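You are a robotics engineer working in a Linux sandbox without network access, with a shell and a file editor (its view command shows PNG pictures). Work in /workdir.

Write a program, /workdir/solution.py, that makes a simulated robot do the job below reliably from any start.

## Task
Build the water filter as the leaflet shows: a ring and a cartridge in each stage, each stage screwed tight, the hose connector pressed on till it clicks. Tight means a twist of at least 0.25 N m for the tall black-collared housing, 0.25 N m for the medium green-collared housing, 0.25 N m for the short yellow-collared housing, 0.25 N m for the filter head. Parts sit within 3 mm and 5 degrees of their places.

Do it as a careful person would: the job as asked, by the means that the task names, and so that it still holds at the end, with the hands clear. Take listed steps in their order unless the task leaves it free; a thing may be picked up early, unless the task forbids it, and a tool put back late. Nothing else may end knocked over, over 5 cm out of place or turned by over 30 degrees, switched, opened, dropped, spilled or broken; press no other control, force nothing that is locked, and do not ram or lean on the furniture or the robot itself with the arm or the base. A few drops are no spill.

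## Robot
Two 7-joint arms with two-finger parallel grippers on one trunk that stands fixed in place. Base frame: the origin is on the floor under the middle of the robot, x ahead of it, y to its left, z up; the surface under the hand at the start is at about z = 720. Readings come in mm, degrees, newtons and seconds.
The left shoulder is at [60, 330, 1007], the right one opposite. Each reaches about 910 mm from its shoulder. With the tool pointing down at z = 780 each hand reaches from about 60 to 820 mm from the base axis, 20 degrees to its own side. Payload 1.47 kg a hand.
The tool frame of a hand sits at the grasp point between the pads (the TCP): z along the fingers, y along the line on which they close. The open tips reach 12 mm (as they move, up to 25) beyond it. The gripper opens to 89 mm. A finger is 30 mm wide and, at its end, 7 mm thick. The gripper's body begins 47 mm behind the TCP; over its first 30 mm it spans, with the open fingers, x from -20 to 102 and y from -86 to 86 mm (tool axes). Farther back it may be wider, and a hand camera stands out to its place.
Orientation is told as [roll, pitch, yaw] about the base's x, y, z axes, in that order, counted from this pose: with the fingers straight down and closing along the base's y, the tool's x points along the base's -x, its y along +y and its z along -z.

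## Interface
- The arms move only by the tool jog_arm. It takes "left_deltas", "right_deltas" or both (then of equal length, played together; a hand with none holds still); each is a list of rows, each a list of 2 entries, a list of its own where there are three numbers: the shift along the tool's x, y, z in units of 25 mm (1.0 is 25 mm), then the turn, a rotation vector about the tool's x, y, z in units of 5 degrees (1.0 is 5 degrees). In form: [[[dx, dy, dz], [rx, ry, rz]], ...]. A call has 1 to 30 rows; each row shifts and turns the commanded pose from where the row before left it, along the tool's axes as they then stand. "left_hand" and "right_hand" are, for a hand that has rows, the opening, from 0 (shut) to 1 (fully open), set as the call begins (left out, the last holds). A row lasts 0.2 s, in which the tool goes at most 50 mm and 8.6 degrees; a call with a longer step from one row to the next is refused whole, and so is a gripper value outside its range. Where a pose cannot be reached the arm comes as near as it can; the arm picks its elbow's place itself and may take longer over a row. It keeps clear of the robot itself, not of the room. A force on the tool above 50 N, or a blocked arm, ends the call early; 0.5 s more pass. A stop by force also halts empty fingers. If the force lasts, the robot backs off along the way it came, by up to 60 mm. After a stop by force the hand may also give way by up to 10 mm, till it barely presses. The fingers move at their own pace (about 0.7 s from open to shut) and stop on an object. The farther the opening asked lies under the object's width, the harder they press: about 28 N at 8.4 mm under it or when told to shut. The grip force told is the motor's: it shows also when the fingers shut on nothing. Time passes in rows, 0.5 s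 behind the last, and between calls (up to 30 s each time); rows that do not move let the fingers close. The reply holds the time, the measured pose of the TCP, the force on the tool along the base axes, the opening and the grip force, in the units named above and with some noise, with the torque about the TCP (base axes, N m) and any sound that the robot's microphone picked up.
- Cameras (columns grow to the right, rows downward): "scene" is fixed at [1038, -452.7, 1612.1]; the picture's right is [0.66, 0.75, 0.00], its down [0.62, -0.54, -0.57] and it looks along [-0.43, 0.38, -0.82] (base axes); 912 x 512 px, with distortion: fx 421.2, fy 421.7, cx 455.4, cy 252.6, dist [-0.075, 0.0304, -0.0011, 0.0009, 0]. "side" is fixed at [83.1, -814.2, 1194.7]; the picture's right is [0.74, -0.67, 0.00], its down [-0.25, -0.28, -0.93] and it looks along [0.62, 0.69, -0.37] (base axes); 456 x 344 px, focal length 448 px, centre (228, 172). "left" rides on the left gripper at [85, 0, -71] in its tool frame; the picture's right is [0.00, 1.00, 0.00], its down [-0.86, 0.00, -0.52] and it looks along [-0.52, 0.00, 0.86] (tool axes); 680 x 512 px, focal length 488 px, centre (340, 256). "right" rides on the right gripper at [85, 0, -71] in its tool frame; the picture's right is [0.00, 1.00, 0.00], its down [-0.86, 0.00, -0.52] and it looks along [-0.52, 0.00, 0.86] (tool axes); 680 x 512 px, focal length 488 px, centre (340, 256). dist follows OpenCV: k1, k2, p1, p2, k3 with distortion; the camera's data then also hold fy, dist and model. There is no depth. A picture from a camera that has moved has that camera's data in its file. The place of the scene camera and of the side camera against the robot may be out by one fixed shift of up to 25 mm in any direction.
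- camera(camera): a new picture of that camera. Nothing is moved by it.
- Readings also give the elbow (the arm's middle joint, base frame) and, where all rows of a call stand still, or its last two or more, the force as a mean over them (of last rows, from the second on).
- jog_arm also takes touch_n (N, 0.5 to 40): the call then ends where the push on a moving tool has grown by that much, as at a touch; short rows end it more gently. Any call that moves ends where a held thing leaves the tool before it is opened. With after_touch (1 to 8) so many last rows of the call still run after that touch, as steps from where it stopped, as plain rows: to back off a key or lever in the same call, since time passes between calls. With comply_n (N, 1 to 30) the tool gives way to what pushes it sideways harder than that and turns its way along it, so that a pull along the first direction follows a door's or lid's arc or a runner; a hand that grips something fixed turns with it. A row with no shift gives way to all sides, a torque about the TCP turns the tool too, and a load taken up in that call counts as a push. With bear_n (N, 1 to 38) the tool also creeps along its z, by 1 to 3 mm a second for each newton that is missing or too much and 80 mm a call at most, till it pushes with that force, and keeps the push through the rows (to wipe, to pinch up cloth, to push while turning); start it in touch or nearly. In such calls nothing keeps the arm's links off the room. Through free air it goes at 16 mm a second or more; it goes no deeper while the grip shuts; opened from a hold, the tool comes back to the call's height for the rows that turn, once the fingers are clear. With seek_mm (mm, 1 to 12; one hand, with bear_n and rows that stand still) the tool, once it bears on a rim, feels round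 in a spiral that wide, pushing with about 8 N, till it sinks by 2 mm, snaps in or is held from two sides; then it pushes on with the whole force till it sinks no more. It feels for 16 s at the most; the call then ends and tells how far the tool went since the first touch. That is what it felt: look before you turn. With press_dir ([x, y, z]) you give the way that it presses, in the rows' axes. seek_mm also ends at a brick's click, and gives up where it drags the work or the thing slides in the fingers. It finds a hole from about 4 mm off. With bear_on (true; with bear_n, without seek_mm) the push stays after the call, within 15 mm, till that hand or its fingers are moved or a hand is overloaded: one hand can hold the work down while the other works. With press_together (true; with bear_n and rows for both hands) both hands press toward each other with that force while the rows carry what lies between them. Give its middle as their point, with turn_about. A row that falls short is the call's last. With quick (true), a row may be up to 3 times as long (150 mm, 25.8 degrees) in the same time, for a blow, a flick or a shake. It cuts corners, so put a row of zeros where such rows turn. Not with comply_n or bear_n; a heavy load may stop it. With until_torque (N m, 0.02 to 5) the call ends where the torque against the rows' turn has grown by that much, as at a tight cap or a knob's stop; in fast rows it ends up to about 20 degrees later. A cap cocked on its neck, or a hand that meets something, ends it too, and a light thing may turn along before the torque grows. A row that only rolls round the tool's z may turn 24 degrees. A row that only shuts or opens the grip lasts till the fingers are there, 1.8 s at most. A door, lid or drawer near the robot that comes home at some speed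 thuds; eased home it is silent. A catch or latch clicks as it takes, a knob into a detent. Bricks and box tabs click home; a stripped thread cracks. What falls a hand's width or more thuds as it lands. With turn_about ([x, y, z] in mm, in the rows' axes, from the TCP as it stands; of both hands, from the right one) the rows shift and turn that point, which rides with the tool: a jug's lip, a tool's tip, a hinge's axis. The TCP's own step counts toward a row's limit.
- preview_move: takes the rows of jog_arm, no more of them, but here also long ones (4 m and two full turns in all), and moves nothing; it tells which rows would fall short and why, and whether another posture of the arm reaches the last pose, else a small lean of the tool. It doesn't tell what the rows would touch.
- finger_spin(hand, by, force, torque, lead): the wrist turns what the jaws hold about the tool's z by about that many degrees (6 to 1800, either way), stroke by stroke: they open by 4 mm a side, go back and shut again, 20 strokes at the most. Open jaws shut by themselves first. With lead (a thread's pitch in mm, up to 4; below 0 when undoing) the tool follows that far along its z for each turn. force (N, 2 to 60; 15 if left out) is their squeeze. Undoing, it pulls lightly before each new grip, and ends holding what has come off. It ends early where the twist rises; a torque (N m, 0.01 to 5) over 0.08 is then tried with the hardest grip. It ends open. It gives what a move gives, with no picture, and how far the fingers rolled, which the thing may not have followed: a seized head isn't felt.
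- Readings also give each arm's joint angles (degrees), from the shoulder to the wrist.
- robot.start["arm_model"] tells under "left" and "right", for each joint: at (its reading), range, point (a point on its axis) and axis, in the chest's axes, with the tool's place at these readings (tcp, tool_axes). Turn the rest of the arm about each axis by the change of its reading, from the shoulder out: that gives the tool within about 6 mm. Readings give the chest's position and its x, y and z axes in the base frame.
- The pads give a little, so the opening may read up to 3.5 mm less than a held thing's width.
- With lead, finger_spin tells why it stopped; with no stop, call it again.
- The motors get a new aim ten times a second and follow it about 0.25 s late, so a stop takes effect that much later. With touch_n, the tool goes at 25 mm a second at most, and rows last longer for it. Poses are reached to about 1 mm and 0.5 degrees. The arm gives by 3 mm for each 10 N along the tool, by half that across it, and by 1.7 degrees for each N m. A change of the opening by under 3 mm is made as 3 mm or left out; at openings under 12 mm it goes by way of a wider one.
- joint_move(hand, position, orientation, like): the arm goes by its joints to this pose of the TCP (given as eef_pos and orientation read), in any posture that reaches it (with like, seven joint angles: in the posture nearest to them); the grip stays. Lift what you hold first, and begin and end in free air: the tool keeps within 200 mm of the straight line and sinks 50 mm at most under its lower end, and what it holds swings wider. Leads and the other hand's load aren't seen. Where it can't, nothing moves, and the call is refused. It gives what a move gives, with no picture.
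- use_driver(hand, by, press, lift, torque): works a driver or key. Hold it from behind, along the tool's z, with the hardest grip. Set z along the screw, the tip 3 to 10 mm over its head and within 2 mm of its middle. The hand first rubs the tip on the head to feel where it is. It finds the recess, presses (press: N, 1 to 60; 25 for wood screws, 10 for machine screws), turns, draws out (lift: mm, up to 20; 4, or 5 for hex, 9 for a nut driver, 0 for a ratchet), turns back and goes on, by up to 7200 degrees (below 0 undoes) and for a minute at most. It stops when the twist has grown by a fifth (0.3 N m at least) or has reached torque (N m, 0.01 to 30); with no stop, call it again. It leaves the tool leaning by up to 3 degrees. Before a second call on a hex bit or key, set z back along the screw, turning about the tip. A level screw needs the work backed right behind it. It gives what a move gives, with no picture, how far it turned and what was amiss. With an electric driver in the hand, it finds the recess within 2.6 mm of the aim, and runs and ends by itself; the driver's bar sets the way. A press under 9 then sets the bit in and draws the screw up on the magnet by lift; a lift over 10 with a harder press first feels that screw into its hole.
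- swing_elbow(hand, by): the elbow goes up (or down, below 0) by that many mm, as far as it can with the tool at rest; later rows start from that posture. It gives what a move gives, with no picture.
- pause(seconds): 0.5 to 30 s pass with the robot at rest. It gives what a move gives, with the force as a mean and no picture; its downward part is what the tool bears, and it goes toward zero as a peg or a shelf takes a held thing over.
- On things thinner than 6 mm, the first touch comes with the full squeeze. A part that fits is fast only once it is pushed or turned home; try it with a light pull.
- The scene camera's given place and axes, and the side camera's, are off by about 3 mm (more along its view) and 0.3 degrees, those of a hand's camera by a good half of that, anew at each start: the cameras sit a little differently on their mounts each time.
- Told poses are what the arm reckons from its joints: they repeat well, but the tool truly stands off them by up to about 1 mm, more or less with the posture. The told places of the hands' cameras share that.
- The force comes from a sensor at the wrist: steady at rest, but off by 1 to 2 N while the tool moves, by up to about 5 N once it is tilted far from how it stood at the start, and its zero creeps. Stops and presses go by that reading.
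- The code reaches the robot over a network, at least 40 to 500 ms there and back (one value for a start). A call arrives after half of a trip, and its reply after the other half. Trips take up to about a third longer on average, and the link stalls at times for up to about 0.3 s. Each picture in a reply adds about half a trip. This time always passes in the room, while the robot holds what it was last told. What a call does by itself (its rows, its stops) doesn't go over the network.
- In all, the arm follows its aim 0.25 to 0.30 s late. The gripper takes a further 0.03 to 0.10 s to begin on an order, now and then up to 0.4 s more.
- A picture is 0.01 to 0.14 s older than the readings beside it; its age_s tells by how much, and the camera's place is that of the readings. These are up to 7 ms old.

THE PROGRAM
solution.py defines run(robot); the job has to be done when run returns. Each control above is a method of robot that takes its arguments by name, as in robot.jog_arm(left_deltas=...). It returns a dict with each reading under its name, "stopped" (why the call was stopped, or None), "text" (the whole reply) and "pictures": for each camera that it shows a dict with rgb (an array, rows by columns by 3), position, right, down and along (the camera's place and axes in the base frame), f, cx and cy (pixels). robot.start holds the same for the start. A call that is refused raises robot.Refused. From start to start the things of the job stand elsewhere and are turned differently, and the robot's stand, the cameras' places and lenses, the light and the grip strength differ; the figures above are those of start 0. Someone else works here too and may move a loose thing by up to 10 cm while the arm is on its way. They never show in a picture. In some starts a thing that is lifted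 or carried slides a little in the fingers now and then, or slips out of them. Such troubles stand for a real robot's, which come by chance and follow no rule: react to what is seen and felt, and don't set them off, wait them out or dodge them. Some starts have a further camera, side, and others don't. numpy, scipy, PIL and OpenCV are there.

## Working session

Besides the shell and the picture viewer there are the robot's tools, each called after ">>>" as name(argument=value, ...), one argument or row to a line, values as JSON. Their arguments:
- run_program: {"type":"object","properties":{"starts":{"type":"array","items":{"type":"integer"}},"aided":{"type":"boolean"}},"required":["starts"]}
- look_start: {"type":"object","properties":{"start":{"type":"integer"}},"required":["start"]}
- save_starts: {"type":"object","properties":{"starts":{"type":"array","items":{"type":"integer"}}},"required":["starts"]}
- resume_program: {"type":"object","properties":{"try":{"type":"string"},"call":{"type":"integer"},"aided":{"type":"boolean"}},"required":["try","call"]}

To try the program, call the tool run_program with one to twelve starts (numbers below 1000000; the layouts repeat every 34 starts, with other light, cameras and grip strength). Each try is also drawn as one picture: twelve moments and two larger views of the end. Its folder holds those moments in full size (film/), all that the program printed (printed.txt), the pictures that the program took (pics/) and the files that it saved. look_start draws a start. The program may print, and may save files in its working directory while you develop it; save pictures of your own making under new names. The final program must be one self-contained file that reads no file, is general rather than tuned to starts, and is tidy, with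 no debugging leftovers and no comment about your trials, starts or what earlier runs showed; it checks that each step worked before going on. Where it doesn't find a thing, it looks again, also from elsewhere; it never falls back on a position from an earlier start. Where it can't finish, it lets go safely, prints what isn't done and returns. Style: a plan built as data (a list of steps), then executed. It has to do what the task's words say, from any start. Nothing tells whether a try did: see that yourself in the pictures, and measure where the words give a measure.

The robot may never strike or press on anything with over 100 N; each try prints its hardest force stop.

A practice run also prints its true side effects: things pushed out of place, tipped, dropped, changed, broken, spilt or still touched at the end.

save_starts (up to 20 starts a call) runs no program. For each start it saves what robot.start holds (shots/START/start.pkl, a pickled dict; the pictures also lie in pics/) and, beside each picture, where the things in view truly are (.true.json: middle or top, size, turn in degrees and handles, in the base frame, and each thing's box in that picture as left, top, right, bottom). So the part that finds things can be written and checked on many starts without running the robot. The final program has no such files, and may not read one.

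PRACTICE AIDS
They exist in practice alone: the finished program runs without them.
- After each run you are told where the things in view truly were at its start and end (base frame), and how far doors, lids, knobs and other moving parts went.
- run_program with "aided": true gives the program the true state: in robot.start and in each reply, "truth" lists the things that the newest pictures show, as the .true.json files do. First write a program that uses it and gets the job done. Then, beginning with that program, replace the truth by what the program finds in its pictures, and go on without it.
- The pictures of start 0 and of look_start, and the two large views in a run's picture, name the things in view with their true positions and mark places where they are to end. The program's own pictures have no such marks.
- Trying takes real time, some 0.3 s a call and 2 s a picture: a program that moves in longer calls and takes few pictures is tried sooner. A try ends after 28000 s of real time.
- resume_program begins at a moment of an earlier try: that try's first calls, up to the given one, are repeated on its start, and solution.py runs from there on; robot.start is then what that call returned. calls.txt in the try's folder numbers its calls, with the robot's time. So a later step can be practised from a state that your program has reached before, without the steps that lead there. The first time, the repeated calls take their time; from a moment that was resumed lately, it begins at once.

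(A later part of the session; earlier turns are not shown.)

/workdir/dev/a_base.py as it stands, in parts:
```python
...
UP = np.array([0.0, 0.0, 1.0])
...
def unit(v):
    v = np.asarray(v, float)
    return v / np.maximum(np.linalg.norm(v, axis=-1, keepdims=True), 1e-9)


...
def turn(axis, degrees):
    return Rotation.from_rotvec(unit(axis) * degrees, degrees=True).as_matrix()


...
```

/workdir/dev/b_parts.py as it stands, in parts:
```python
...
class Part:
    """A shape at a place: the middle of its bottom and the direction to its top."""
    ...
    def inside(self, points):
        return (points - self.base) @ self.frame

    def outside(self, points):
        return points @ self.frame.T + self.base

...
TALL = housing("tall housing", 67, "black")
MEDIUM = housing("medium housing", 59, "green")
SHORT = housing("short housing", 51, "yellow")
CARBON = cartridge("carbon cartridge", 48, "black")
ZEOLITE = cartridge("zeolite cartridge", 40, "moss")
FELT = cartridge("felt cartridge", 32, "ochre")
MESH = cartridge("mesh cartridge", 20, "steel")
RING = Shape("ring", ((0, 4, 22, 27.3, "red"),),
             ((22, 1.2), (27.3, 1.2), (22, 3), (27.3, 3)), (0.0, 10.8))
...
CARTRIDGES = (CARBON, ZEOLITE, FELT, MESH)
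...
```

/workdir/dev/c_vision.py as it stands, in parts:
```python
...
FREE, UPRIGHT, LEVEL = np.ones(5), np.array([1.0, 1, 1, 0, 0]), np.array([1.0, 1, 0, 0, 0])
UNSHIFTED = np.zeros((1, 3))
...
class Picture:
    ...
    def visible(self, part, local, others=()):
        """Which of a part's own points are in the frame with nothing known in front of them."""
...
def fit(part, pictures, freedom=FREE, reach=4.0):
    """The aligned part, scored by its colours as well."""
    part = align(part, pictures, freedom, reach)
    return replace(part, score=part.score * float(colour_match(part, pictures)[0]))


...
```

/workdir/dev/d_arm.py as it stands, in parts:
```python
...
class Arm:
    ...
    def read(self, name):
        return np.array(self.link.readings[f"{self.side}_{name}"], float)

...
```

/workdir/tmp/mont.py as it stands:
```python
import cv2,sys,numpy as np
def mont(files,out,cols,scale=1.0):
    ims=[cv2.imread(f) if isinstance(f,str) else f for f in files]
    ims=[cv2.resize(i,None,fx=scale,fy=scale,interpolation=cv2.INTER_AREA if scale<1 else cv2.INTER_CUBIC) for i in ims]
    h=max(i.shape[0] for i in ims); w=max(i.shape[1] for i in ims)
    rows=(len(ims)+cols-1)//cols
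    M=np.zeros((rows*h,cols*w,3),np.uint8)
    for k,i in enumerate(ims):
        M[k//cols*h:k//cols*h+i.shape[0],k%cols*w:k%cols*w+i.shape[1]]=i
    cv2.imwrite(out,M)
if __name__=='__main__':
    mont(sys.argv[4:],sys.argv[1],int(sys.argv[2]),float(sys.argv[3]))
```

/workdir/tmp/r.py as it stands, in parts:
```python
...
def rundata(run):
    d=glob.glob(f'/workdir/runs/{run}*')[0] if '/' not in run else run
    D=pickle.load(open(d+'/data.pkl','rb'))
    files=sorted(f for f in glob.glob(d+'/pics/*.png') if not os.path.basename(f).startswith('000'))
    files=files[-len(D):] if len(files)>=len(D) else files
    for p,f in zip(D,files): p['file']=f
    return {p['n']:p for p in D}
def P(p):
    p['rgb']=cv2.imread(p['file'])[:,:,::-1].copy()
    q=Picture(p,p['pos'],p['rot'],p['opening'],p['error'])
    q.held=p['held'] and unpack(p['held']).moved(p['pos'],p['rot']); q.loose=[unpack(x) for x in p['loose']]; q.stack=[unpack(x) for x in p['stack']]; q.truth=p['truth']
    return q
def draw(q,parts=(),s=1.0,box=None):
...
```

```bash
cd /workdir; cat > tmp/v1.py <<'E'
exec(open('tmp/r.py').read())
D=rundata('018_start24')
print(sorted(D)[-16:])
ims=[]
for n in (105,110,112,117,130,143):
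    if n in D:
        q=P(D[n]); c=[p for p in q.loose if p.shape is RING and p.base[0]<500]
        ims.append(draw(q,c+q.stack,0.75))
mont(ims,'tmp/o.png',3)
E
python3 tmp/v1.py; cat > tmp/sv.py <<'E'
exec(open('tmp/r.py').read())
import itertools
NM={'tall black-collared housing':TALL,'medium green-collared housing':MEDIUM,'short yellow-collared housing':SHORT,'carbon cartridge':CARBON,'zeolite cartridge':ZEOLITE,'felt cartridge':FELT,'mesh cartridge':MESH}
def tpart(t,sh):
    a=turn(UP,t['yaw'])@turn([1,0,0],t['tilt'])@UP; c=np.array(t['centre'],float); own=NM[t['name']]
    return Part(sh,c+a*(own.height/2-sh.height),a)
for r in sys.argv[1:]:
    D=rundata('runs/'+r); Q=[P(D[n]) for n in sorted(D)[:6]]
    T={t['name']:t for q in Q for t in q.truth if t['name'] in NM}
    out=[]
    for name,own in NM.items():
        fam=CARTRIDGES if own in CARTRIDGES else (TALL,MEDIUM,SHORT)
        f=[fit(tpart(T[name],sh),Q,FREE,6.0) for sh in fam]
        out.append(own.name[:4]+('L' if T[name]['tilt']>45 else ' ')+'/'.join(('%02d'+('*' if p.shape is own else ''))%(p.score*100) for p in f))
    print(r,' '.join(out))
E
export OMP_NUM_THREADS=1; (python3 tmp/sv.py $(ls runs | grep 017_) > tmp/m1.txt & python3 tmp/sv.py $(ls runs | grep 018_) > tmp/m2.txt; wait); cat tmp/m1.txt tmp/m2.txt
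```

```text
[94, 100, 105, 107, 110, 112, 117, 123, 125, 130, 136, 138, 143, 149, 151, 155]
017_start0 tallL50*/16/16 medi 45/84*/31 shor 39/44/88* carb 93*/38/35/31 zeol 42/77*/35/68 felt 34/36/70*/35 mesh 26/31/51/74*
017_start13 tallL18*/10/18 medi 69/75*/34 shor 47/39/95* carb 95*/38/35/31 zeol 53/91*/36/78 felt 36/38/92*/36 mesh 11/12/17/15*
017_start17 tallL11*/08/09 medi 70/93*/35 shor 50/40/88* carb 96*/41/34/34 zeol 59/90*/40/71 felt 38/40/77*/40 mesh 18/19/28/68*
017_start18 tall 92*/46/34 medi 39/92*/32 shor 56/38/93* carb 102*/38/35/35 zeol 43/99*/39/84 felt 37/38/91*/39 mesh 30/29/46/86*
017_start2 tall 75*/59/32 medi 45/75*/31 shor 37/44/72* carb 66*/30/25/30 zeol 39/66*/28/57 felt 28/29/63*/46 mesh 19/20/25/70*
017_start20 tallL49*/13/17 medi 62/84*/31 shor 41/51/89* carb 80*/33/25/31 zeol 51/71*/32/58 felt 31/30/64*/36 mesh 25/25/44/65*
017_start32 tall 81*/33/34 medi 41/68*/29 shor 40/40/89* carb 81*/34/28/26 zeol 36/70*/29/62 felt 32/31/62*/54 mesh 28/31/56/74*
017_start8 tall 88*/54/36 medi 41/86*/33 shor 42/55/91* carb 84*/34/29/28 zeol 41/81*/32/69 felt 32/34/60*/40 mesh 24/24/32/68*
018_start10 tall 79*/50/30 medi 61/78*/32 shor 43/44/77* carb 93*/38/33/32 zeol 55/87*/36/76 felt 36/39/71*/38 mesh 22/22/30/71*
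018_start18 tall 87*/43/32 medi 39/89*/31 shor 59/44/90* carb 102*/39/34/35 zeol 44/96*/38/80 felt 37/38/83*/39 mesh 29/30/47/84*
018_start19 tallL06*/08/06 medi 57/81*/32 shor 44/40/80* carb 95*/41/36/33 zeol 44/80*/35/62 felt 35/37/73*/40 mesh 26/30/56/78*
018_start20 tallL51*/10/17 medi 65/85*/32 shor 38/54/91* carb 83*/34/29/30 zeol 46/70*/32/60 felt 29/31/59*/51 mesh 26/26/47/69*
018_start24 tallL30*/13/17 medi 44/79*/33 shor 44/44/96* carb 81*/36/30/31 zeol 35/73*/32/63 felt 27/34/66*/35 mesh 14/15/15/58*
018_start27 tallL06*/12/04 medi 46/74*/32 shor 38/39/86* carb 82*/35/29/29 zeol 37/70*/33/68 felt 34/36/76*/57 mesh 27/27/40/76*
018_start29 tallL06*/12/07 medi 55/79*/34 shor 37/40/87* carb 106*/41/36/36 zeol 50/101*/41/87 felt 39/42/92*/41 mesh 30/29/37/81*
018_start30 tallL08*/06/06 medi 49/86*/33 shor 40/46/98* carb 82*/33/28/28 zeol 38/76*/33/65 felt 32/32/60*/48 mesh 27/27/34/75*
018_start31 tallL10*/05/02 medi 73/72*/31 shor 59/40/92* carb 89*/35/31/31 zeol 75/78*/35/55 felt 40/35/78*/33 mesh 11/13/13/25*
018_start33 tallL03*/02/03 medi 77/76*/37 shor 40/42/95* carb 93*/38/32/31 zeol 42/85*/34/70 felt 34/37/77*/37 mesh 28/31/50/81*
018_start4 tallL06*/06/09 medi 38/84*/33 shor 38/53/92* carb 95*/40/35/32 zeol 47/90*/38/76 felt 36/37/69*/39 mesh 26/28/53/85*
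018_start9 tall 82*/34/33 medi 53/74*/30 shor 34/34/78* carb 93*/37/33/31 zeol 52/84*/34/67 felt 33/34/80*/34 mesh 29/27/38/83*
```

View /workdir/tmp/o.png

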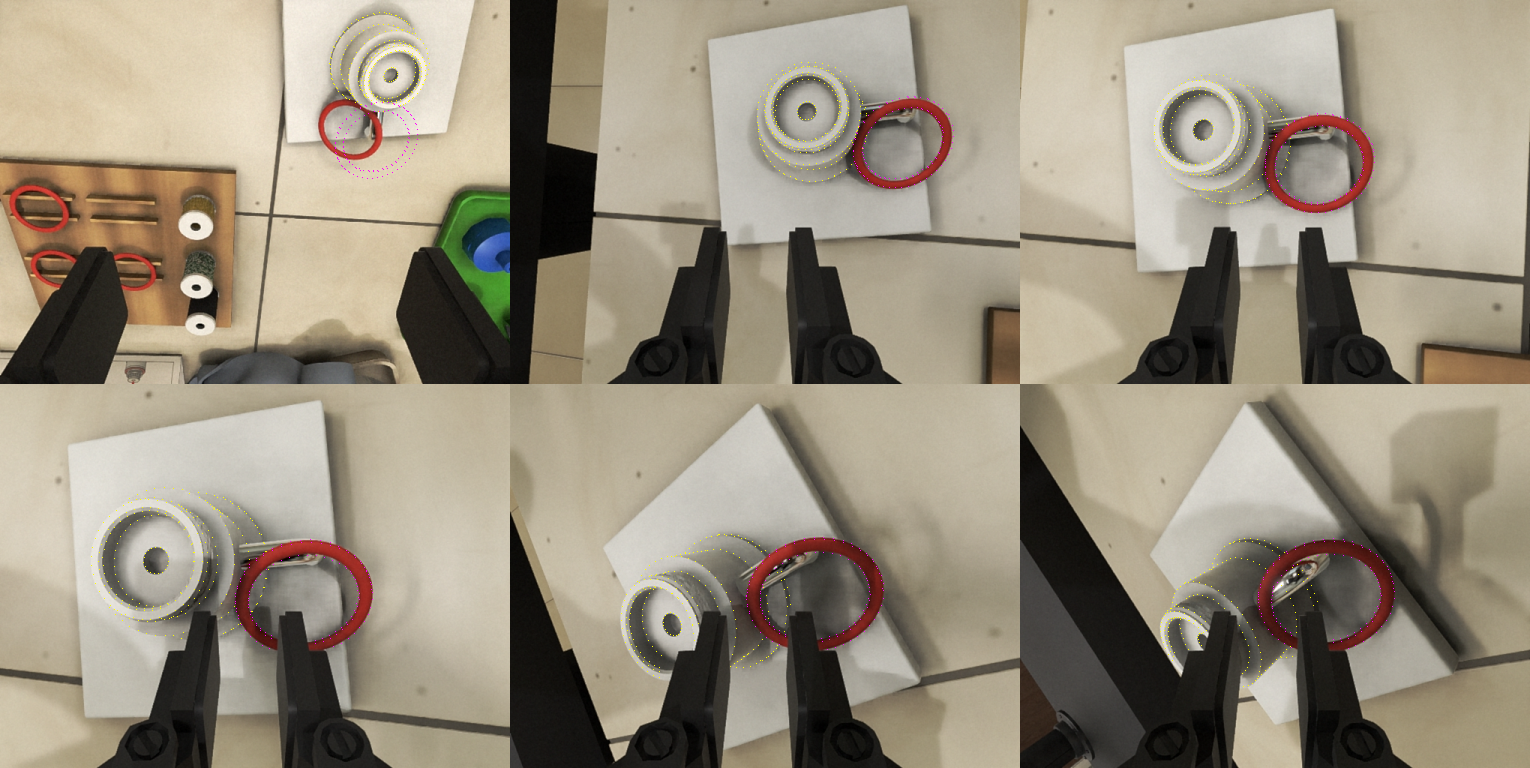

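```bash
cd /workdir; cat > tmp/sv2.py <<'E'
exec(open('tmp/r.py').read())
NM={'tall black-collared housing':TALL,'medium green-collared housing':MEDIUM,'carbon cartridge':CARBON,'zeolite cartridge':ZEOLITE}
for r in sys.argv[1:]:
    D=rundata('runs/'+r); Q=[P(D[n]) for n in sorted(D)[:6]]
    T={t['name']:t for q in Q for t in q.truth if t['name'] in NM}
    out=[]
    for name,sh in NM.items():
        t=T[name]
        if t['tilt']>10: out.append(' '*34); continue
        p=fit(Part(sh,np.array(t['centre'])-UP*sh.height/2),Q,FREE,6.0)
        pts,nor,col=sh.skin; v=[]
        for q in Q:
            ok=((unit(p.inside(q.eye)-pts)*nor).sum(1)>0.3)&q.visible(p,pts)&(col==sh.colour)
            if ok.any(): v.append(q.read(q.hsv,p.outside(pts[ok]),UNSHIFTED)[0])
        v=np.vstack(v); pc=lambda k,m:'%d-%d'%tuple(np.percentile(v[:,k],(25,75))*m)
        out.append(('%s h%s s%s v%s'%(name[:4],pc(0,1),pc(1,100),pc(2,100))).ljust(34))
    print(r[4:].ljust(8),*out)
E
export OMP_NUM_THREADS=1; (python3 tmp/sv2.py $(ls runs | grep 017_) > tmp/m1.txt & python3 tmp/sv2.py $(ls runs | grep 018_ | grep -v -E "18$|20$") > tmp/m2.txt; wait); cat tmp/m1.txt tmp/m2.txt
```

```text
start0                                      medi h110-114 s45-54 v24-29        carb h30-37 s26-38 v10-13          zeol h51-64 s25-29 v27-37         
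start13                                     medi h106-109 s50-61 v17-24        carb h33-37 s29-38 v10-13          zeol h54-64 s27-32 v24-32         
start17                                     medi h114-122 s47-54 v21-24        carb h29-43 s13-23 v8-11           zeol h60-77 s20-24 v23-29         
start18  tall h108-112 s54-76 v10-12        medi h119-127 s42-46 v26-30        carb h28-53 s7-18 v10-12           zeol h74-92 s17-20 v26-37         
start2   tall h105-108 s58-70 v10-18        medi h114-122 s43-51 v22-28        carb h17-33 s8-16 v7-11            zeol h59-78 s16-20 v25-31         
start20                                     medi h110-116 s46-56 v22-27        carb h38-47 s18-27 v8-10           zeol h63-78 s23-29 v23-33         
start32  tall h95-101 s57-74 v11-18         medi h105-110 s41-55 v25-30        carb h36-41 s23-28 v10-13          zeol h56-67 s24-28 v27-36         
start8   tall h107-112 s55-69 v11-16        medi h120-130 s41-51 v24-31        carb h100-222 s3-10 v10-12         zeol h90-113 s12-16 v26-32        
start10  tall h114-121 s52-65 v10-16        medi h127-134 s46-53 v19-26        carb h155-221 s5-12 v8-10          zeol h78-99 s13-17 v24-33         
start19                                     medi h106-111 s46-56 v24-29        carb h33-37 s29-39 v10-13          zeol h49-69 s26-31 v25-34         
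start24                                     medi h111-116 s38-48 v25-31        carb h22-39 s13-25 v8-10           zeol h60-74 s19-22 v28-35         
start27                                     medi h111-117 s36-46 v26-33        carb h25-39 s14-22 v11-14          zeol h47-74 s22-25 v31-40         
start29                                     medi h112-120 s38-54 v20-29        carb h25-39 s11-20 v10-12          zeol h66-81 s20-23 v25-34         
start30                                     medi h120-129 s37-47 v24-33        carb h16-32 s7-11 v11-13           zeol h65-88 s15-19 v27-37         
start31                                     medi h112-120 s48-58 v17-22        carb h26-32 s23-33 v7-9            zeol h53-66 s23-28 v18-24         
start33                                     medi h104-112 s42-52 v19-25        carb h27-39 s14-28 v10-12          zeol h57-83 s19-26 v27-35         
start4                                      medi h116-125 s40-48 v28-31        carb h46-66 s8-12 v11-13           zeol h85-92 s20-23 v26-32         
start9   tall h102-107 s63-76 v10-16        medi h109-117 s43-55 v22-29        carb h30-37 s20-29 v9-11           zeol h59-72 s21-26 v22-33         
```

```bash
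cd /workdir; ls; wc -l dev/*.py
```

```text
build.py
dev
pics
runs
shots
solution.py
start0
tmp
    75 dev/a_base.py
   202 dev/b_parts.py
   328 dev/c_vision.py
   244 dev/d_arm.py
    12 dev/dbg.py
    18 dev/e1.py
    41 dev/e2.py
    45 dev/e3.py
    44 dev/e4.py
    23 dev/e5.py
    36 dev/e6.py
    35 dev/e7.py
   279 dev/e_room.py
   309 dev/f_hands.py
   319 dev/g_plan.py
    42 dev/lib0.py
    17 dev/x1.py
    46 dev/z_dbg.py
  2115 total
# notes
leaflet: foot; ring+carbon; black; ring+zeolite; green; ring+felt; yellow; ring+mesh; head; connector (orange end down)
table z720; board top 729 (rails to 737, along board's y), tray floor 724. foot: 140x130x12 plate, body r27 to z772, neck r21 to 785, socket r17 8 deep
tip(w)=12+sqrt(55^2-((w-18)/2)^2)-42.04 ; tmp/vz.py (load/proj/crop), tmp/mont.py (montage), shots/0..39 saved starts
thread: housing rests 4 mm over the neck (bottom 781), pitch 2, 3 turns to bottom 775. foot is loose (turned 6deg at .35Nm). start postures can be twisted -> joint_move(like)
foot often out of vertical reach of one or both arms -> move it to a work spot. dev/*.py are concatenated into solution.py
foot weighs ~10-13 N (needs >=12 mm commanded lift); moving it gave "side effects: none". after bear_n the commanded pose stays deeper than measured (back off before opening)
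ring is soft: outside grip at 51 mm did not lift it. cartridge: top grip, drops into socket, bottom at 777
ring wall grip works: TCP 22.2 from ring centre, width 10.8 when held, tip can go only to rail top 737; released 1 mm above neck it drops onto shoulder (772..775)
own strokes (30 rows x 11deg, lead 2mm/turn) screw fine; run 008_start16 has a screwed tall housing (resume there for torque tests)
housing wall is a 12-gon (52.8 flats, 54.5 corners). torque readings chatter +-0.3 near seat -> average many. seat stiffens over ~10deg (1080..1089deg from engagement); .75Nm no crack; foot slips ~.35-.6Nm unless pressed
wall grip (flats or corners) chatters and can kick; NECK grip (42.4) + pressing down 8mm(12N) is quiet (sd .01)
```

```bash
cd /workdir; cat dev/a_base.py dev/b_parts.py
```

```text
"""Builds the water filter of the leaflet with two arms and their hand cameras.

Lengths are in mm, angles in degrees, forces in N and torques in N m.
"""
from dataclasses import dataclass, field, replace
from functools import cached_property, lru_cache
from itertools import product

import cv2
import numpy as np
from scipy.ndimage import maximum_filter
from scipy.optimize import linear_sum_assignment
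from scipy.spatial.transform import Rotation

# ---------------------------------------------------------------- geometry

UP = np.array([0.0, 0.0, 1.0])
FINGERS_DOWN = np.diag([-1.0, 1.0, -1.0])
TABLE = 720.0


class Trouble(Exception):
    """A step did not work out."""


def unit(v):
    v = np.asarray(v, float)
    return v / np.maximum(np.linalg.norm(v, axis=-1, keepdims=True), 1e-9)


def length(v):
    return float(np.linalg.norm(v))


def turn(axis, degrees):
    return Rotation.from_rotvec(unit(axis) * degrees, degrees=True).as_matrix()


def rotvec(matrix):
    return Rotation.from_matrix(matrix).as_rotvec(degrees=True)


def angle(a, b):
    return float(np.degrees(np.arccos(np.clip(unit(a) @ unit(b), -1, 1))))


def across(axis):
    """Two unit vectors at right angles to the axis and to each other."""
    u = unit(np.cross([0.0, 1.0, 0.0] if abs(axis[2]) > 0.7 else UP, axis))
    return u, np.cross(axis, u)


def swing(a, b):
    """The shortest rotation that takes direction a to direction b."""
    axis = np.cross(a, b)
    return turn(axis if length(axis) > 1e-6 else across(a)[0], angle(a, b))


def heading(degrees):
    return np.array([np.cos(np.radians(degrees)), np.sin(np.radians(degrees)), 0.0])


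def bearing(v):
    return float(np.degrees(np.arctan2(v[1], v[0])))


def at_height(point, z):
    return np.array([point[0], point[1], z], float)


def downward(yaw):
    """Tool axes with the fingers straight down; the camera looks toward heading(yaw)."""
    return turn(UP, yaw) @ FINGERS_DOWN


# ------------------------------------------------------------------- parts


@dataclass(frozen=True, eq=False)
class Shape:
    """A solid of revolution.

    tubes: (bottom, top, bore radius, radius, colour) of each section.
    edges: (radius, height) of each circular edge.
    hold: the height of the finger tips and their opening when it is held from above.
    """

    name: str
    tubes: tuple
    edges: tuple = ()
    hold: tuple = ()

    @cached_property
    def sizes(self):
        return np.array([tube[:4] for tube in self.tubes], float)

    @property
    def height(self):
        return self.sizes[:, 1].max()

    @property
    def radius(self):
        return self.sizes[:, 3].max()

    @property
    def colour(self):
        """The colour that tells it from its surroundings."""
        return next((tube[4] for tube in self.tubes if tube[4] != "white"), "white")

    @cached_property
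    def rims(self):
        """Points on the circular edges."""
        return np.vstack([circle(r, z, int(9 * np.sqrt(r))) for r, z in self.edges])

    @cached_property
    def skin(self):
        """Points on the faces, with the normal and the colour at each."""
        points, normals, colours = [], [], []
        for bottom, top, bore, radius, colour in self.tubes:
            spots = [(radius, z, 0) for z in np.arange(bottom + 3, top - 2, 8)]
            if radius - bore > 3.5:
                spots += [((bore + radius) / 2, bottom, -1), ((bore + radius) / 2, top, 1)]
            for r, z, facing in spots:
                points.append(circle(r, z, 14))
                normals.append(circle(1 - abs(facing), facing, 14))
                colours += [colour] * 14
        return np.vstack(points), np.vstack(normals), np.array(colours)

    @cached_property
    def hull(self):
        """Points all over its outside."""
        return np.vstack([circle(radius, z, 24) for bottom, top, _, radius in self.sizes
                          for z in np.linspace(bottom, top, 2 + int((top - bottom) / 12))])

    def outline(self, eye):
        """Points on the edges and the silhouette as seen from the eye, with their directions."""
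        points, directions = [self.rims], [unit(np.cross(UP, self.rims))]
        distance = np.hypot(*eye[:2])
        for bottom, top, _, radius, _ in self.tubes:
            heights = np.arange(bottom + 2, top - 1, 3)
            for side in (-1, 1) if distance > radius else ():
                toward = bearing(eye) + side * np.degrees(np.arccos(radius / distance))
                points.append(radius * heading(toward) + np.outer(heights, UP))
                directions.append(np.outer(np.ones_like(heights), UP))
        return np.vstack(points), np.vstack(directions)

    def hides(self, points, eye):
        """Which of the points this solid hides from the eye."""
        solid = self.sizes + [0.6, -0.6, 0.6, -0.6]
        rays = eye - points + 1e-6
        ends = (solid[:, :2] - points[:, 2, None, None]) / rays[:, 2, None, None]
        enter, leave = np.clip(ends.min(2), 0, 1), np.clip(ends.max(2), 0, 1)
        a, b, c = ((u[:, :2] * v[:, :2]).sum(1)[:, None]
                   for u, v in ((rays, rays), (rays, points), (points, points)))
        squares = [(a * t + 2 * b) * t + c for t in (np.clip(-b / a, enter, leave), enter, leave)]
        return ((leave > enter) & (squares[0] < solid[:, 3] ** 2)
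                & (np.maximum(*squares[1:]) > solid[:, 2] ** 2)).any(1)

    def topped(self, other, height):
        """This solid with another one set on its axis."""
        tubes = tuple((low + height, high + height, *rest) for low, high, *rest in other.tubes)
        edges = tuple((r, z + height) for r, z in other.edges)
        return replace(self, tubes=self.tubes + tubes, edges=self.edges + edges)


@dataclass(frozen=True, eq=False)
class Part:
    """A shape at a place: the middle of its bottom and the direction to its top."""

    shape: Shape
    base: np.ndarray
    axis: np.ndarray = field(default_factory=UP.copy)
    score: float = 0.0

    @cached_property
    def frame(self):
        return np.column_stack([*across(self.axis), self.axis])

    def at(self, height):
        return self.base + height * self.axis

    @property
    def centre(self):
        return self.at(self.shape.height / 2)

    @property
    def top(self):
        return self.at(self.shape.height)

    @property
    def tilt(self):
        return angle(self.axis, UP)

    @property
    def lowest(self):
        return self.outside(self.shape.hull)[:, 2].min() if self.tilt > 5 else self.base[2]

    def inside(self, points):
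        return (points - self.base) @ self.frame

    def outside(self, points):
        return points @ self.frame.T + self.base

    def gap(self, points):
        """How far the nearest of the points is from this part; below zero inside it."""
        local, sizes = self.inside(points), self.shape.sizes
        out = np.hypot(local[:, :1], local[:, 1:2]) - sizes[:, 3]
        off = np.maximum(sizes[:, 0] - local[:, 2:], local[:, 2:] - sizes[:, 1])
        return np.where((out > 0) & (off > 0), np.hypot(out, off), np.maximum(out, off)).min()

    def moved(self, pos, rot):
        """This part, given in a frame with that pose, in the outer frame."""
        return replace(self, base=pos + rot @ self.base, axis=rot @ self.axis)

    def seen_from(self, pos, rot):
        return self.moved(-rot.T @ pos, rot.T)


def resting(shape, axis, floor):
    """A part over the origin with its lowest point at the floor's height."""
    part = Part(shape, -axis * shape.height / 2, axis)
    return replace(part, base=part.base + UP * (floor - part.lowest))


def circle(radius, height, count):
    angles = np.linspace(0, 2 * np.pi, count, endpoint=False)
    return np.column_stack([radius * np.cos(angles), radius * np.sin(angles), np.full(count, height)])


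def neck(top):
    """The tubes and edges of a threaded neck with its socket."""
    return (((top - 13, top - 8, 4.8, 21.2, "white"), (top - 8, top, 16.6, 21.2, "white")),
            ((17.4, top + 0.1), (20.2, top + 0.1), (21.2, top - 2), (16.6, top - 1.1),
             (16.6, top - 8), (4.8, top - 8), (21.2, top - 13), (27.5, top - 13)))


def housing(name, height, colour):
    tubes, edges = neck(height)
    return Shape(name, ((0, 14, 21.3, 27, colour), (14, height - 16.6, 24, 26.8, "clear"),
                        (height - 16.6, height - 13, 4.8, 27.5, "white"), *tubes),
                 ((21.3, 0), (27, 0), (26.7, 14), (27.5, height - 16.6), *edges),
                 (height - 11.8, 42.4))


def cartridge(name, height, colour):
    return Shape(name, ((0, 4, 4.8, 16, "white"), (4, height - 4, 4.8, 15.7, colour),
                        (height - 4, height, 4.8, 16, "white")),
                 tuple((r, z) for r, inset in ((4.8, 0), (15.9, 0.9), (15.9, 4))
                       for z in (inset, height - inset)),
                 (height - 10.5, 32.0))


FOOT = Shape("foot", ((13, 14, 36, 64, "plate"), (14, 18, 0, 34, "white"),
                      (24, 52, 0, 27.5, "white"), *neck(65)[0]),
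             ((34, 14), (34, 18), (27.5, 24), *neck(65)[1]), (53.2, 42.4))
TALL = housing("tall housing", 67, "black")
MEDIUM = housing("medium housing", 59, "green")
SHORT = housing("short housing", 51, "yellow")
CARBON = cartridge("carbon cartridge", 48, "black")
ZEOLITE = cartridge("zeolite cartridge", 40, "moss")
FELT = cartridge("felt cartridge", 32, "ochre")
MESH = cartridge("mesh cartridge", 20, "steel")
RING = Shape("ring", ((0, 4, 22, 27.3, "red"),),
             ((22, 1.2), (27.3, 1.2), (22, 3), (27.3, 3)), (0.0, 10.8))
HEAD = Shape("head", ((0, 14, 21.3, 27, "blue"), (14, 24, 0, 26.6, "blue"), (28, 46, 4.3, 8, "blue")),
             ((21.3, 0), (27, 0), (26.6, 24), (8, 29), (8, 44.4), (4.3, 46)), (14.8, 53.2))
CONNECTOR = Shape("connector", ((0, 20, 8, 13.7, "orange"), (20, 33, 0, 12.5, "grey"),
                                (33, 46, 4.5, 7, "grey")),
                  ((8, 0), (13.8, 0), (13.5, 20.2), (12.5, 32), (7, 34), (7, 46), (4.5, 46)),
                  (35.0, 14.0))
# Depths below the top of a neck: its shoulder, its socket's floor, a collar put on, and screwed home.
SHOULDER, SOCKET, THREAD_START, THREAD_END = 13.0, 8.0, 3.5, 9.5
PITCH = 2.0
CARTRIDGES = (CARBON, ZEOLITE, FELT, MESH)
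KIT = (FOOT, TALL, MEDIUM, SHORT, HEAD, CONNECTOR, *CARTRIDGES, *[RING] * 4)
```

```bash
cd /workdir; cat dev/c_vision.py
```

```text
# ------------------------------------------------------------------ vision

CAMERA_MOUNT = np.array([85.0, 0.0, -71.0])
# Ranges of hue, saturation and brightness, the last as a share of the picture's bright level.
COLOURS = {
    "white": ((-60, 300), (0.0, 0.3), (0.33, 9.0)),
    "plate": ((-60, 300), (0.0, 0.2), (0.33, 9.0)),
    "black": ((-60, 300), (0.0, 1.0), (0.0, 0.27)),
    "grey": ((-60, 300), (0.0, 0.33), (0.15, 0.8)),
    "steel": ((-60, 300), (0.0, 0.45), (0.22, 0.7)),
    "moss": ((48, 170), (0.05, 0.45), (0.15, 0.55)),
    "ochre": ((30, 58), (0.42, 1.0), (0.15, 0.8)),
    "yellow": ((35, 85), (0.55, 1.0), (0.15, 9.0)),
    "green": ((105, 170), (0.2, 1.0), (0.15, 0.8)),
    "blue": ((195, 245), (0.45, 1.0), (0.1, 9.0)),
    "orange": ((10, 32), (0.66, 1.0), (0.2, 9.0)),
    "red": ((-15, 11), (0.5, 1.0), (0.2, 9.0)),
}
FREE, UPRIGHT, LEVEL = np.ones(5), np.array([1.0, 1, 1, 0, 0]), np.array([1.0, 1, 0, 0, 0])
UNSHIFTED = np.zeros((1, 3))


def blur(image, sigma):
    return cv2.GaussianBlur(image, (0, 0), sigma)


def sample(image, pixels):
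    return cv2.remap(image, np.asarray(pixels, np.float32), None, cv2.INTER_LINEAR)


def doubled(normals):
    """Unit vectors at twice the angle, which are the same for opposite normals."""
    x, y = normals.T
    return np.stack([x * x - y * y, 2 * x * y], -1)


def thinned(items, count):
    return items[::int(np.ceil(len(items) / count))]


def finger_boxes(opening):
    """Boxes round the two fingers in the tool frame, each as its lowest and highest corner."""
    tip, inner = tip_reach(opening), opening / 2
    return [np.sort([[-width, side * inner, -50], [width, side * (inner + thickness), tip - back]], 0)
            for side in (-1, 1) for width, thickness, back in ((15, 8, 0), (16, 14, 20))]


class Picture:
    """A picture of a hand camera, with the hand's pose at that moment."""

    def __init__(self, data, pos, rot, opening, error):
        self.data, self.pos, self.rot, self.opening = data, pos, rot, opening
        self.middle = np.array([data["cx"], data["cy"]]) - 0.5
        self.masks = {}
        self.mount(error)

    def mount(self, error):
        """Places the camera, given how far it is shifted and turned on the hand."""
        self.eye = self.pos + self.rot @ (CAMERA_MOUNT + error[:3])
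        axes = np.array([self.data[name] for name in ("right", "down", "along")])
        self.axes = axes @ turn(self.rot @ error[3:], length(error[3:])).T

    @cached_property
    def edges(self):
        """How much of an edge each pixel is, whatever its contrast, as a doubled normal."""
        image = blur(np.sqrt(self.data["rgb"] + np.float32(6)), 0.8)
        gx, gy = cv2.Sobel(image, -1, 1, 0) / 8, cv2.Sobel(image, -1, 0, 1) / 8
        xx, yy, xy = (gx * gx).sum(2), (gy * gy).sum(2), (gx * gy).sum(2)
        size = np.sqrt(xx + yy) + 1e-4
        strength = 2 * np.tanh(size / (blur(size, 3) + 0.12) / 2)
        return np.dstack([xx - yy, 2 * xy]) * (strength / size ** 2)[..., None]

    @cached_property
    def soft_edges(self):
        return blur(self.edges, 1.6)

    @cached_property
    def hsv(self):
        image = blur(self.data["rgb"].astype(np.float32), 0.8)
        hsv = cv2.cvtColor(image / np.percentile(image[::8, ::8].max(2), 90), cv2.COLOR_RGB2HSV)
        hsv[..., 0] = (hsv[..., 0] + 60) % 360 - 60
        return hsv

    def mask(self, colour, margin=0):
        """Where the picture has that colour, or has it within so many pixels."""
        if (colour, margin) not in self.masks:
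            low, high = np.transpose(COLOURS[colour])
            mask = cv2.inRange(self.hsv, low, high) // 255
            self.masks[colour, margin] = cv2.dilate(mask, np.ones((2 * margin + 1,) * 2))
        return self.masks[colour, margin]

    def project(self, points):
        rays = (points - self.eye) @ self.axes.T
        return self.middle + self.data["f"] * rays[..., :2] / np.maximum(rays[..., 2:], 1)

    def read(self, image, points, shifts):
        """The image's values at the points, for each shift of them."""
        rays = (np.float32(self.axes @ (points - self.eye).T)[:, None]
                + np.float32(self.axes @ shifts.T)[..., None])
        columns, rows = rays[:2] * (self.data["f"] / rays[2]) + np.float32(self.middle)[:, None, None]
        return cv2.remap(image, columns, rows, cv2.INTER_NEAREST)

    def frames(self, points, margin=0.985):
        return (np.abs(self.project(points) / self.middle - 1) < margin).all(-1)

    def visible(self, part, local, others=()):
        """Which of a part's own points are in the frame with nothing known in front of them."""
        points = part.outside(local)
        shown = self.frames(points) & ~part.shape.hides(local, part.inside(self.eye))
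        for other in others:
            shown &= ~other.shape.hides(other.inside(points), other.inside(self.eye))
        start, eye = (points - self.pos) @ self.rot, (self.eye - self.pos) @ self.rot
        for box in finger_boxes(self.opening):
            ends = (box[:, None] - start) / (eye - start + 1e-6)
            shown &= np.maximum(ends.min(0).max(1), 0) > ends.max(0).min(1)
        return shown

    def outline(self, part, others=()):
        """Evenly spread visible edge points of a part, and the edges' normals in the picture."""
        local, directions = part.shape.outline(part.inside(self.eye))
        shown = self.visible(part, local, others)
        points, directions = part.outside(local[shown]), directions[shown] @ part.frame.T
        pixels = self.project(points)
        along = self.project(points + directions) - pixels
        kept = np.sort(np.unique(pixels // 3 @ [1, 1000], return_index=True)[1])
        return points[kept], unit(along[kept])[:, ::-1] * [1, -1]


class EdgeFit:
    """A part's edges in some pictures, and how well they fit as the part is nudged.

    A nudge is a shift along x, y and z, and a lean about the part's two cross axes.
    """

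    STEP = 0.5

    def __init__(self, part, pictures, reach, others):
        self.part, self.pivot = part, part.at(0.7 * part.shape.height)
        self.lean = 2 / np.hypot(part.shape.height, part.shape.radius)
        self.scale = max(p.data["f"] / length(part.centre - p.eye) for p in pictures)
        count = int((1.5 * reach * self.scale + 3) / self.STEP)
        self.offsets = np.arange(-count, count + 1) * self.STEP
        slopes, profiles = [np.zeros((0, 5))], [np.zeros((0, len(self.offsets)), np.float32)]
        for picture in pictures:
            points, normals = picture.outline(part, others)
            if len(points) < 10:
                continue
            pixels = picture.project(points)
            leans = [np.cross(axis, points - self.pivot) * self.lean for axis in part.frame.T[:2]]
            slopes.append(np.column_stack([((picture.project(points + move) - pixels) * normals).sum(1)
                                           for move in (*np.eye(3), *leans)]))
            edges = sample(picture.edges, pixels[:, None] + self.offsets[:, None] * normals[:, None])
            profiles.append(np.float32((edges * doubled(normals)[:, None]).sum(2)))
        self.slopes, self.profiles = np.vstack(slopes), np.vstack(profiles)

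    def strengths(self, nudges, sigma=0.01):
        profiles = cv2.GaussianBlur(self.profiles, (0, 1), sigma / self.STEP)
        places = (nudges @ self.slopes.T - self.offsets[0]) / self.STEP + 0.5
        places = np.clip(places.astype(int), 0, len(self.offsets) - 1)
        return profiles[np.arange(len(profiles)), places].sum(1) / (len(profiles) + 40)

    def climb(self, nudge, freedom):
        """The nearest best nudge: each point is drawn to the edge beside it."""
        pulls, slopes = np.maximum(self.profiles, 0) ** 3, self.slopes * freedom
        for _ in range(6):
            gaps = self.offsets - (self.slopes @ nudge)[:, None]
            weights = pulls * np.exp(-0.5 * (gaps / 1.3) ** 2)
            stiffness = (slopes.T * weights.sum(1)) @ slopes + 2 * np.eye(5)
            nudge = nudge + 1.5 * np.linalg.solve(stiffness, slopes.T @ (weights * gaps).sum(1))
        return nudge

    def best(self, freedom, reach):
        nudge, random = np.zeros(5), np.random.default_rng(0)
        while reach > 0.4:
            trials = nudge + np.vstack([np.zeros(5), random.normal(size=(400, 5)) * freedom * reach / 2])
            nudge = trials[self.strengths(trials, 0.2 * reach * self.scale).argmax()]
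            reach /= 2
        nudge = self.climb(nudge, freedom)
        lean = np.degrees(self.part.frame[:, :2] @ nudge[3:] * self.lean)
        rot = turn(lean, length(lean))
        return Part(self.part.shape, self.pivot + nudge[:3] + rot @ (self.part.base - self.pivot),
                    rot @ self.part.axis, float(self.strengths(nudge[None])[0]))


def colour_match(part, pictures, shifts=UNSHIFTED):
    """For each shift of the part, how well its colours agree with the pictures: 0.2 to 1."""
    points, normals, colours = part.shape.skin
    hits = {colour: [np.tile([0, 1], (len(shifts), 1))] for colour in COLOURS.keys() & set(colours)}
    for picture in pictures:
        facing = (unit(part.inside(picture.eye) - points) * normals).sum(1) > 0.3
        shown = facing & picture.visible(part, points)
        for colour in hits.keys() & set(colours[shown]):
            chosen = part.outside(thinned(points[shown & (colours == colour)], 20))
            hits[colour].append(picture.read(picture.mask(colour), chosen, shifts))
    shares = np.array([np.hstack(hit).mean(1) for hit in hits.values()])
    return 0.2 + 0.4 * (shares.min(0) + shares.mean(0))


def edge_match(part, pictures, shifts):
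    """For each shift of the part, roughly how well its edges agree with the pictures."""
    total, count = np.zeros(len(shifts)), 40
    for picture in pictures:
        points, normals = picture.outline(part)
        if len(points) > 20:
            chosen = thinned(np.arange(len(points)), 90)
            edges = picture.read(picture.soft_edges, points[chosen], shifts).reshape(len(shifts), -1)
            total += edges @ np.float32(doubled(normals[chosen]).ravel()) * len(points) / len(chosen)
            count += len(points)
    return total / count


def align(part, pictures, freedom=FREE, reach=4.0, others=()):
    """The part, moved by up to about reach till its edges lie on those in the pictures."""
    for span in (reach, reach / 2, 0.4):
        edges = EdgeFit(part, pictures, span, others)
        if not len(edges.slopes):
            return replace(part, score=0.0)
        part = edges.best(freedom, span)
    return part


def fit(part, pictures, freedom=FREE, reach=4.0):
    """The aligned part, scored by its colours as well."""
    part = align(part, pictures, freedom, reach)
    return replace(part, score=part.score * float(colour_match(part, pictures)[0]))


def sweep(stances, pictures, area, count):
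    """The likeliest places in an area for a part that rests in one of the stances."""
    step, tile, shape = 3.0, 24, stances[0].shape
    grid = np.stack(np.meshgrid(*(np.arange(*ends, step) for ends in area), [0], indexing="ij"), -1)[:, :, 0]
    scores = np.zeros((len(stances), *grid.shape[:2]))
    for i, j in product(range(0, grid.shape[0], tile), range(0, grid.shape[1], tile)):
        window = np.s_[i:i + tile, j:j + tile]
        middle = grid[window].mean((0, 1))
        shifts, centre = (grid[window] - middle).reshape(-1, 3), middle + stances[0].centre
        views = [p for p in pictures if p.frames(centre, 1.1)]
        if not any(p.read(p.mask(shape.colour, 24), centre[None], shifts).any() for p in views):
            continue
        for stance, score in zip(stances, scores):
            part = replace(stance, base=stance.base + middle)
            match = edge_match(part, views, shifts) * colour_match(part, views, shifts)
            score[window] = match.reshape(score[window].shape)
    best = scores.max(0)
    peaks = np.argwhere((best == maximum_filter(best, 5)) & (best > 0.08))
    for i, j in peaks[np.argsort(-best[tuple(peaks.T)])[:count]]:
        stance = stances[scores[:, i, j].argmax()]
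        yield replace(stance, base=stance.base + grid[i, j], score=best[i, j])


def stances(shape, lying):
    """The ways in which a shape may rest: on an end, or on its side."""
    if shape is FOOT:
        return [] if lying else [resting(shape, UP, TABLE)]
    if shape is RING:
        return [] if lying else [resting(shape, UP, TABLE + rise) for rise in (3, 10, 17)]
    if not lying:
        return [resting(shape, UP, TABLE + 5)]
    if shape in CARTRIDGES:
        return [resting(shape, heading(yaw), TABLE + 5) for yaw in range(0, 180, 18)]
    return [resting(shape, axis, TABLE + 5) for axis in (-UP, *map(heading, range(0, 360, 18)))]


def leanings(part):
    """The part, and the part leaning well over to each side."""
    axes = [turn(heading(yaw), 22) @ part.axis for yaw in range(0, 360, 60)]
    return [part] + [Part(part.shape, part.top - axis * part.shape.height, axis) for axis in axes]


def likeliest(parts):
    return max(parts, key=lambda part: part.score)


def assign(shapes, guesses):
    """The best choice among the guesses of one part for each shape, each at its own place."""
    places = []
    for part in sorted(guesses, key=lambda part: -part.score):
        place = next((place for place in places if length(part.centre - place[0].centre) < 24), None)
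        if place is None:
            places.append([part])
        else:
            place.append(part)
    options = [[next((part for part in place if part.shape is shape), None) for place in places]
               for shape in shapes]
    scores = [[part.score if part else 0 for part in row] for row in options]
    return [options[i][j] for i, j in zip(*linear_sum_assignment(scores, maximize=True)) if options[i][j]]


def identify(shapes, pictures, area, taken=()):
    """The parts of the given shapes that the pictures show in an area, away from those taken."""
    guesses, found = [], []
    for lying in (False, True):
        sure = [part.shape for part in found if part.score > 0.5]
        for shape in dict.fromkeys(shapes):
            if sure.count(shape) < shapes.count(shape) and stances(shape, lying):
                fits = [fit(guess, pictures, FREE, 6.0) for guess in
                        sweep(stances(shape, lying), pictures, area, 6 + 2 * shapes.count(shape))]
                fits.sort(key=lambda part: -part.score)
                guesses += fits + [likeliest(fit(guess, pictures) for guess in leanings(part))
                                   for part in fits[:2] if part.tilt > 5]
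        found = assign(shapes, [part for part in guesses
                                if part.score > 0.22 and -14 < part.lowest - TABLE < 28
                                and all(other.gap(part.centre[None]) > 6 for other in taken)])
    return found


def mount_error(foot, pictures):
    """How a camera sits on its hand, from pictures of the standing foot taken from many sides."""
    error, spread = np.zeros(6), np.array([1.8] * 3 + [0.3] * 3 + [50] * 2)
    for reach in (5.0, 1.5):
        rows, misses = [np.diag(1 / spread)], [-np.r_[error, 0, 0] / spread]
        for picture in pictures:
            seen = align(align(foot, [picture], LEVEL, reach), [picture], UPRIGHT, 1.0)
            ray = seen.top - picture.eye
            weight = (np.eye(3) - 0.85 * np.outer(unit(ray), unit(ray))) / 0.15 * (seen.score > 0.35)
            turns = np.cross(picture.rot.T, ray).T * np.radians(1)
            rows.append(weight @ np.hstack([picture.rot, turns, -np.eye(3)[:, :2]]))
            misses.append(weight @ (foot.top - seen.top))
        rows, misses = np.vstack(rows), np.concatenate(misses)
        change = np.linalg.lstsq(rows, misses, rcond=None)[0]
        error, foot = error + change[:6], replace(foot, base=foot.base + [*change[6:], 0])
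        for picture in pictures:
            picture.mount(error)
    if np.abs(rows @ change - misses).max() > 6 or sum(row.any() for row in rows[8::3]) < 4:
        raise Trouble("the pictures of the foot do not agree")
    return error
```

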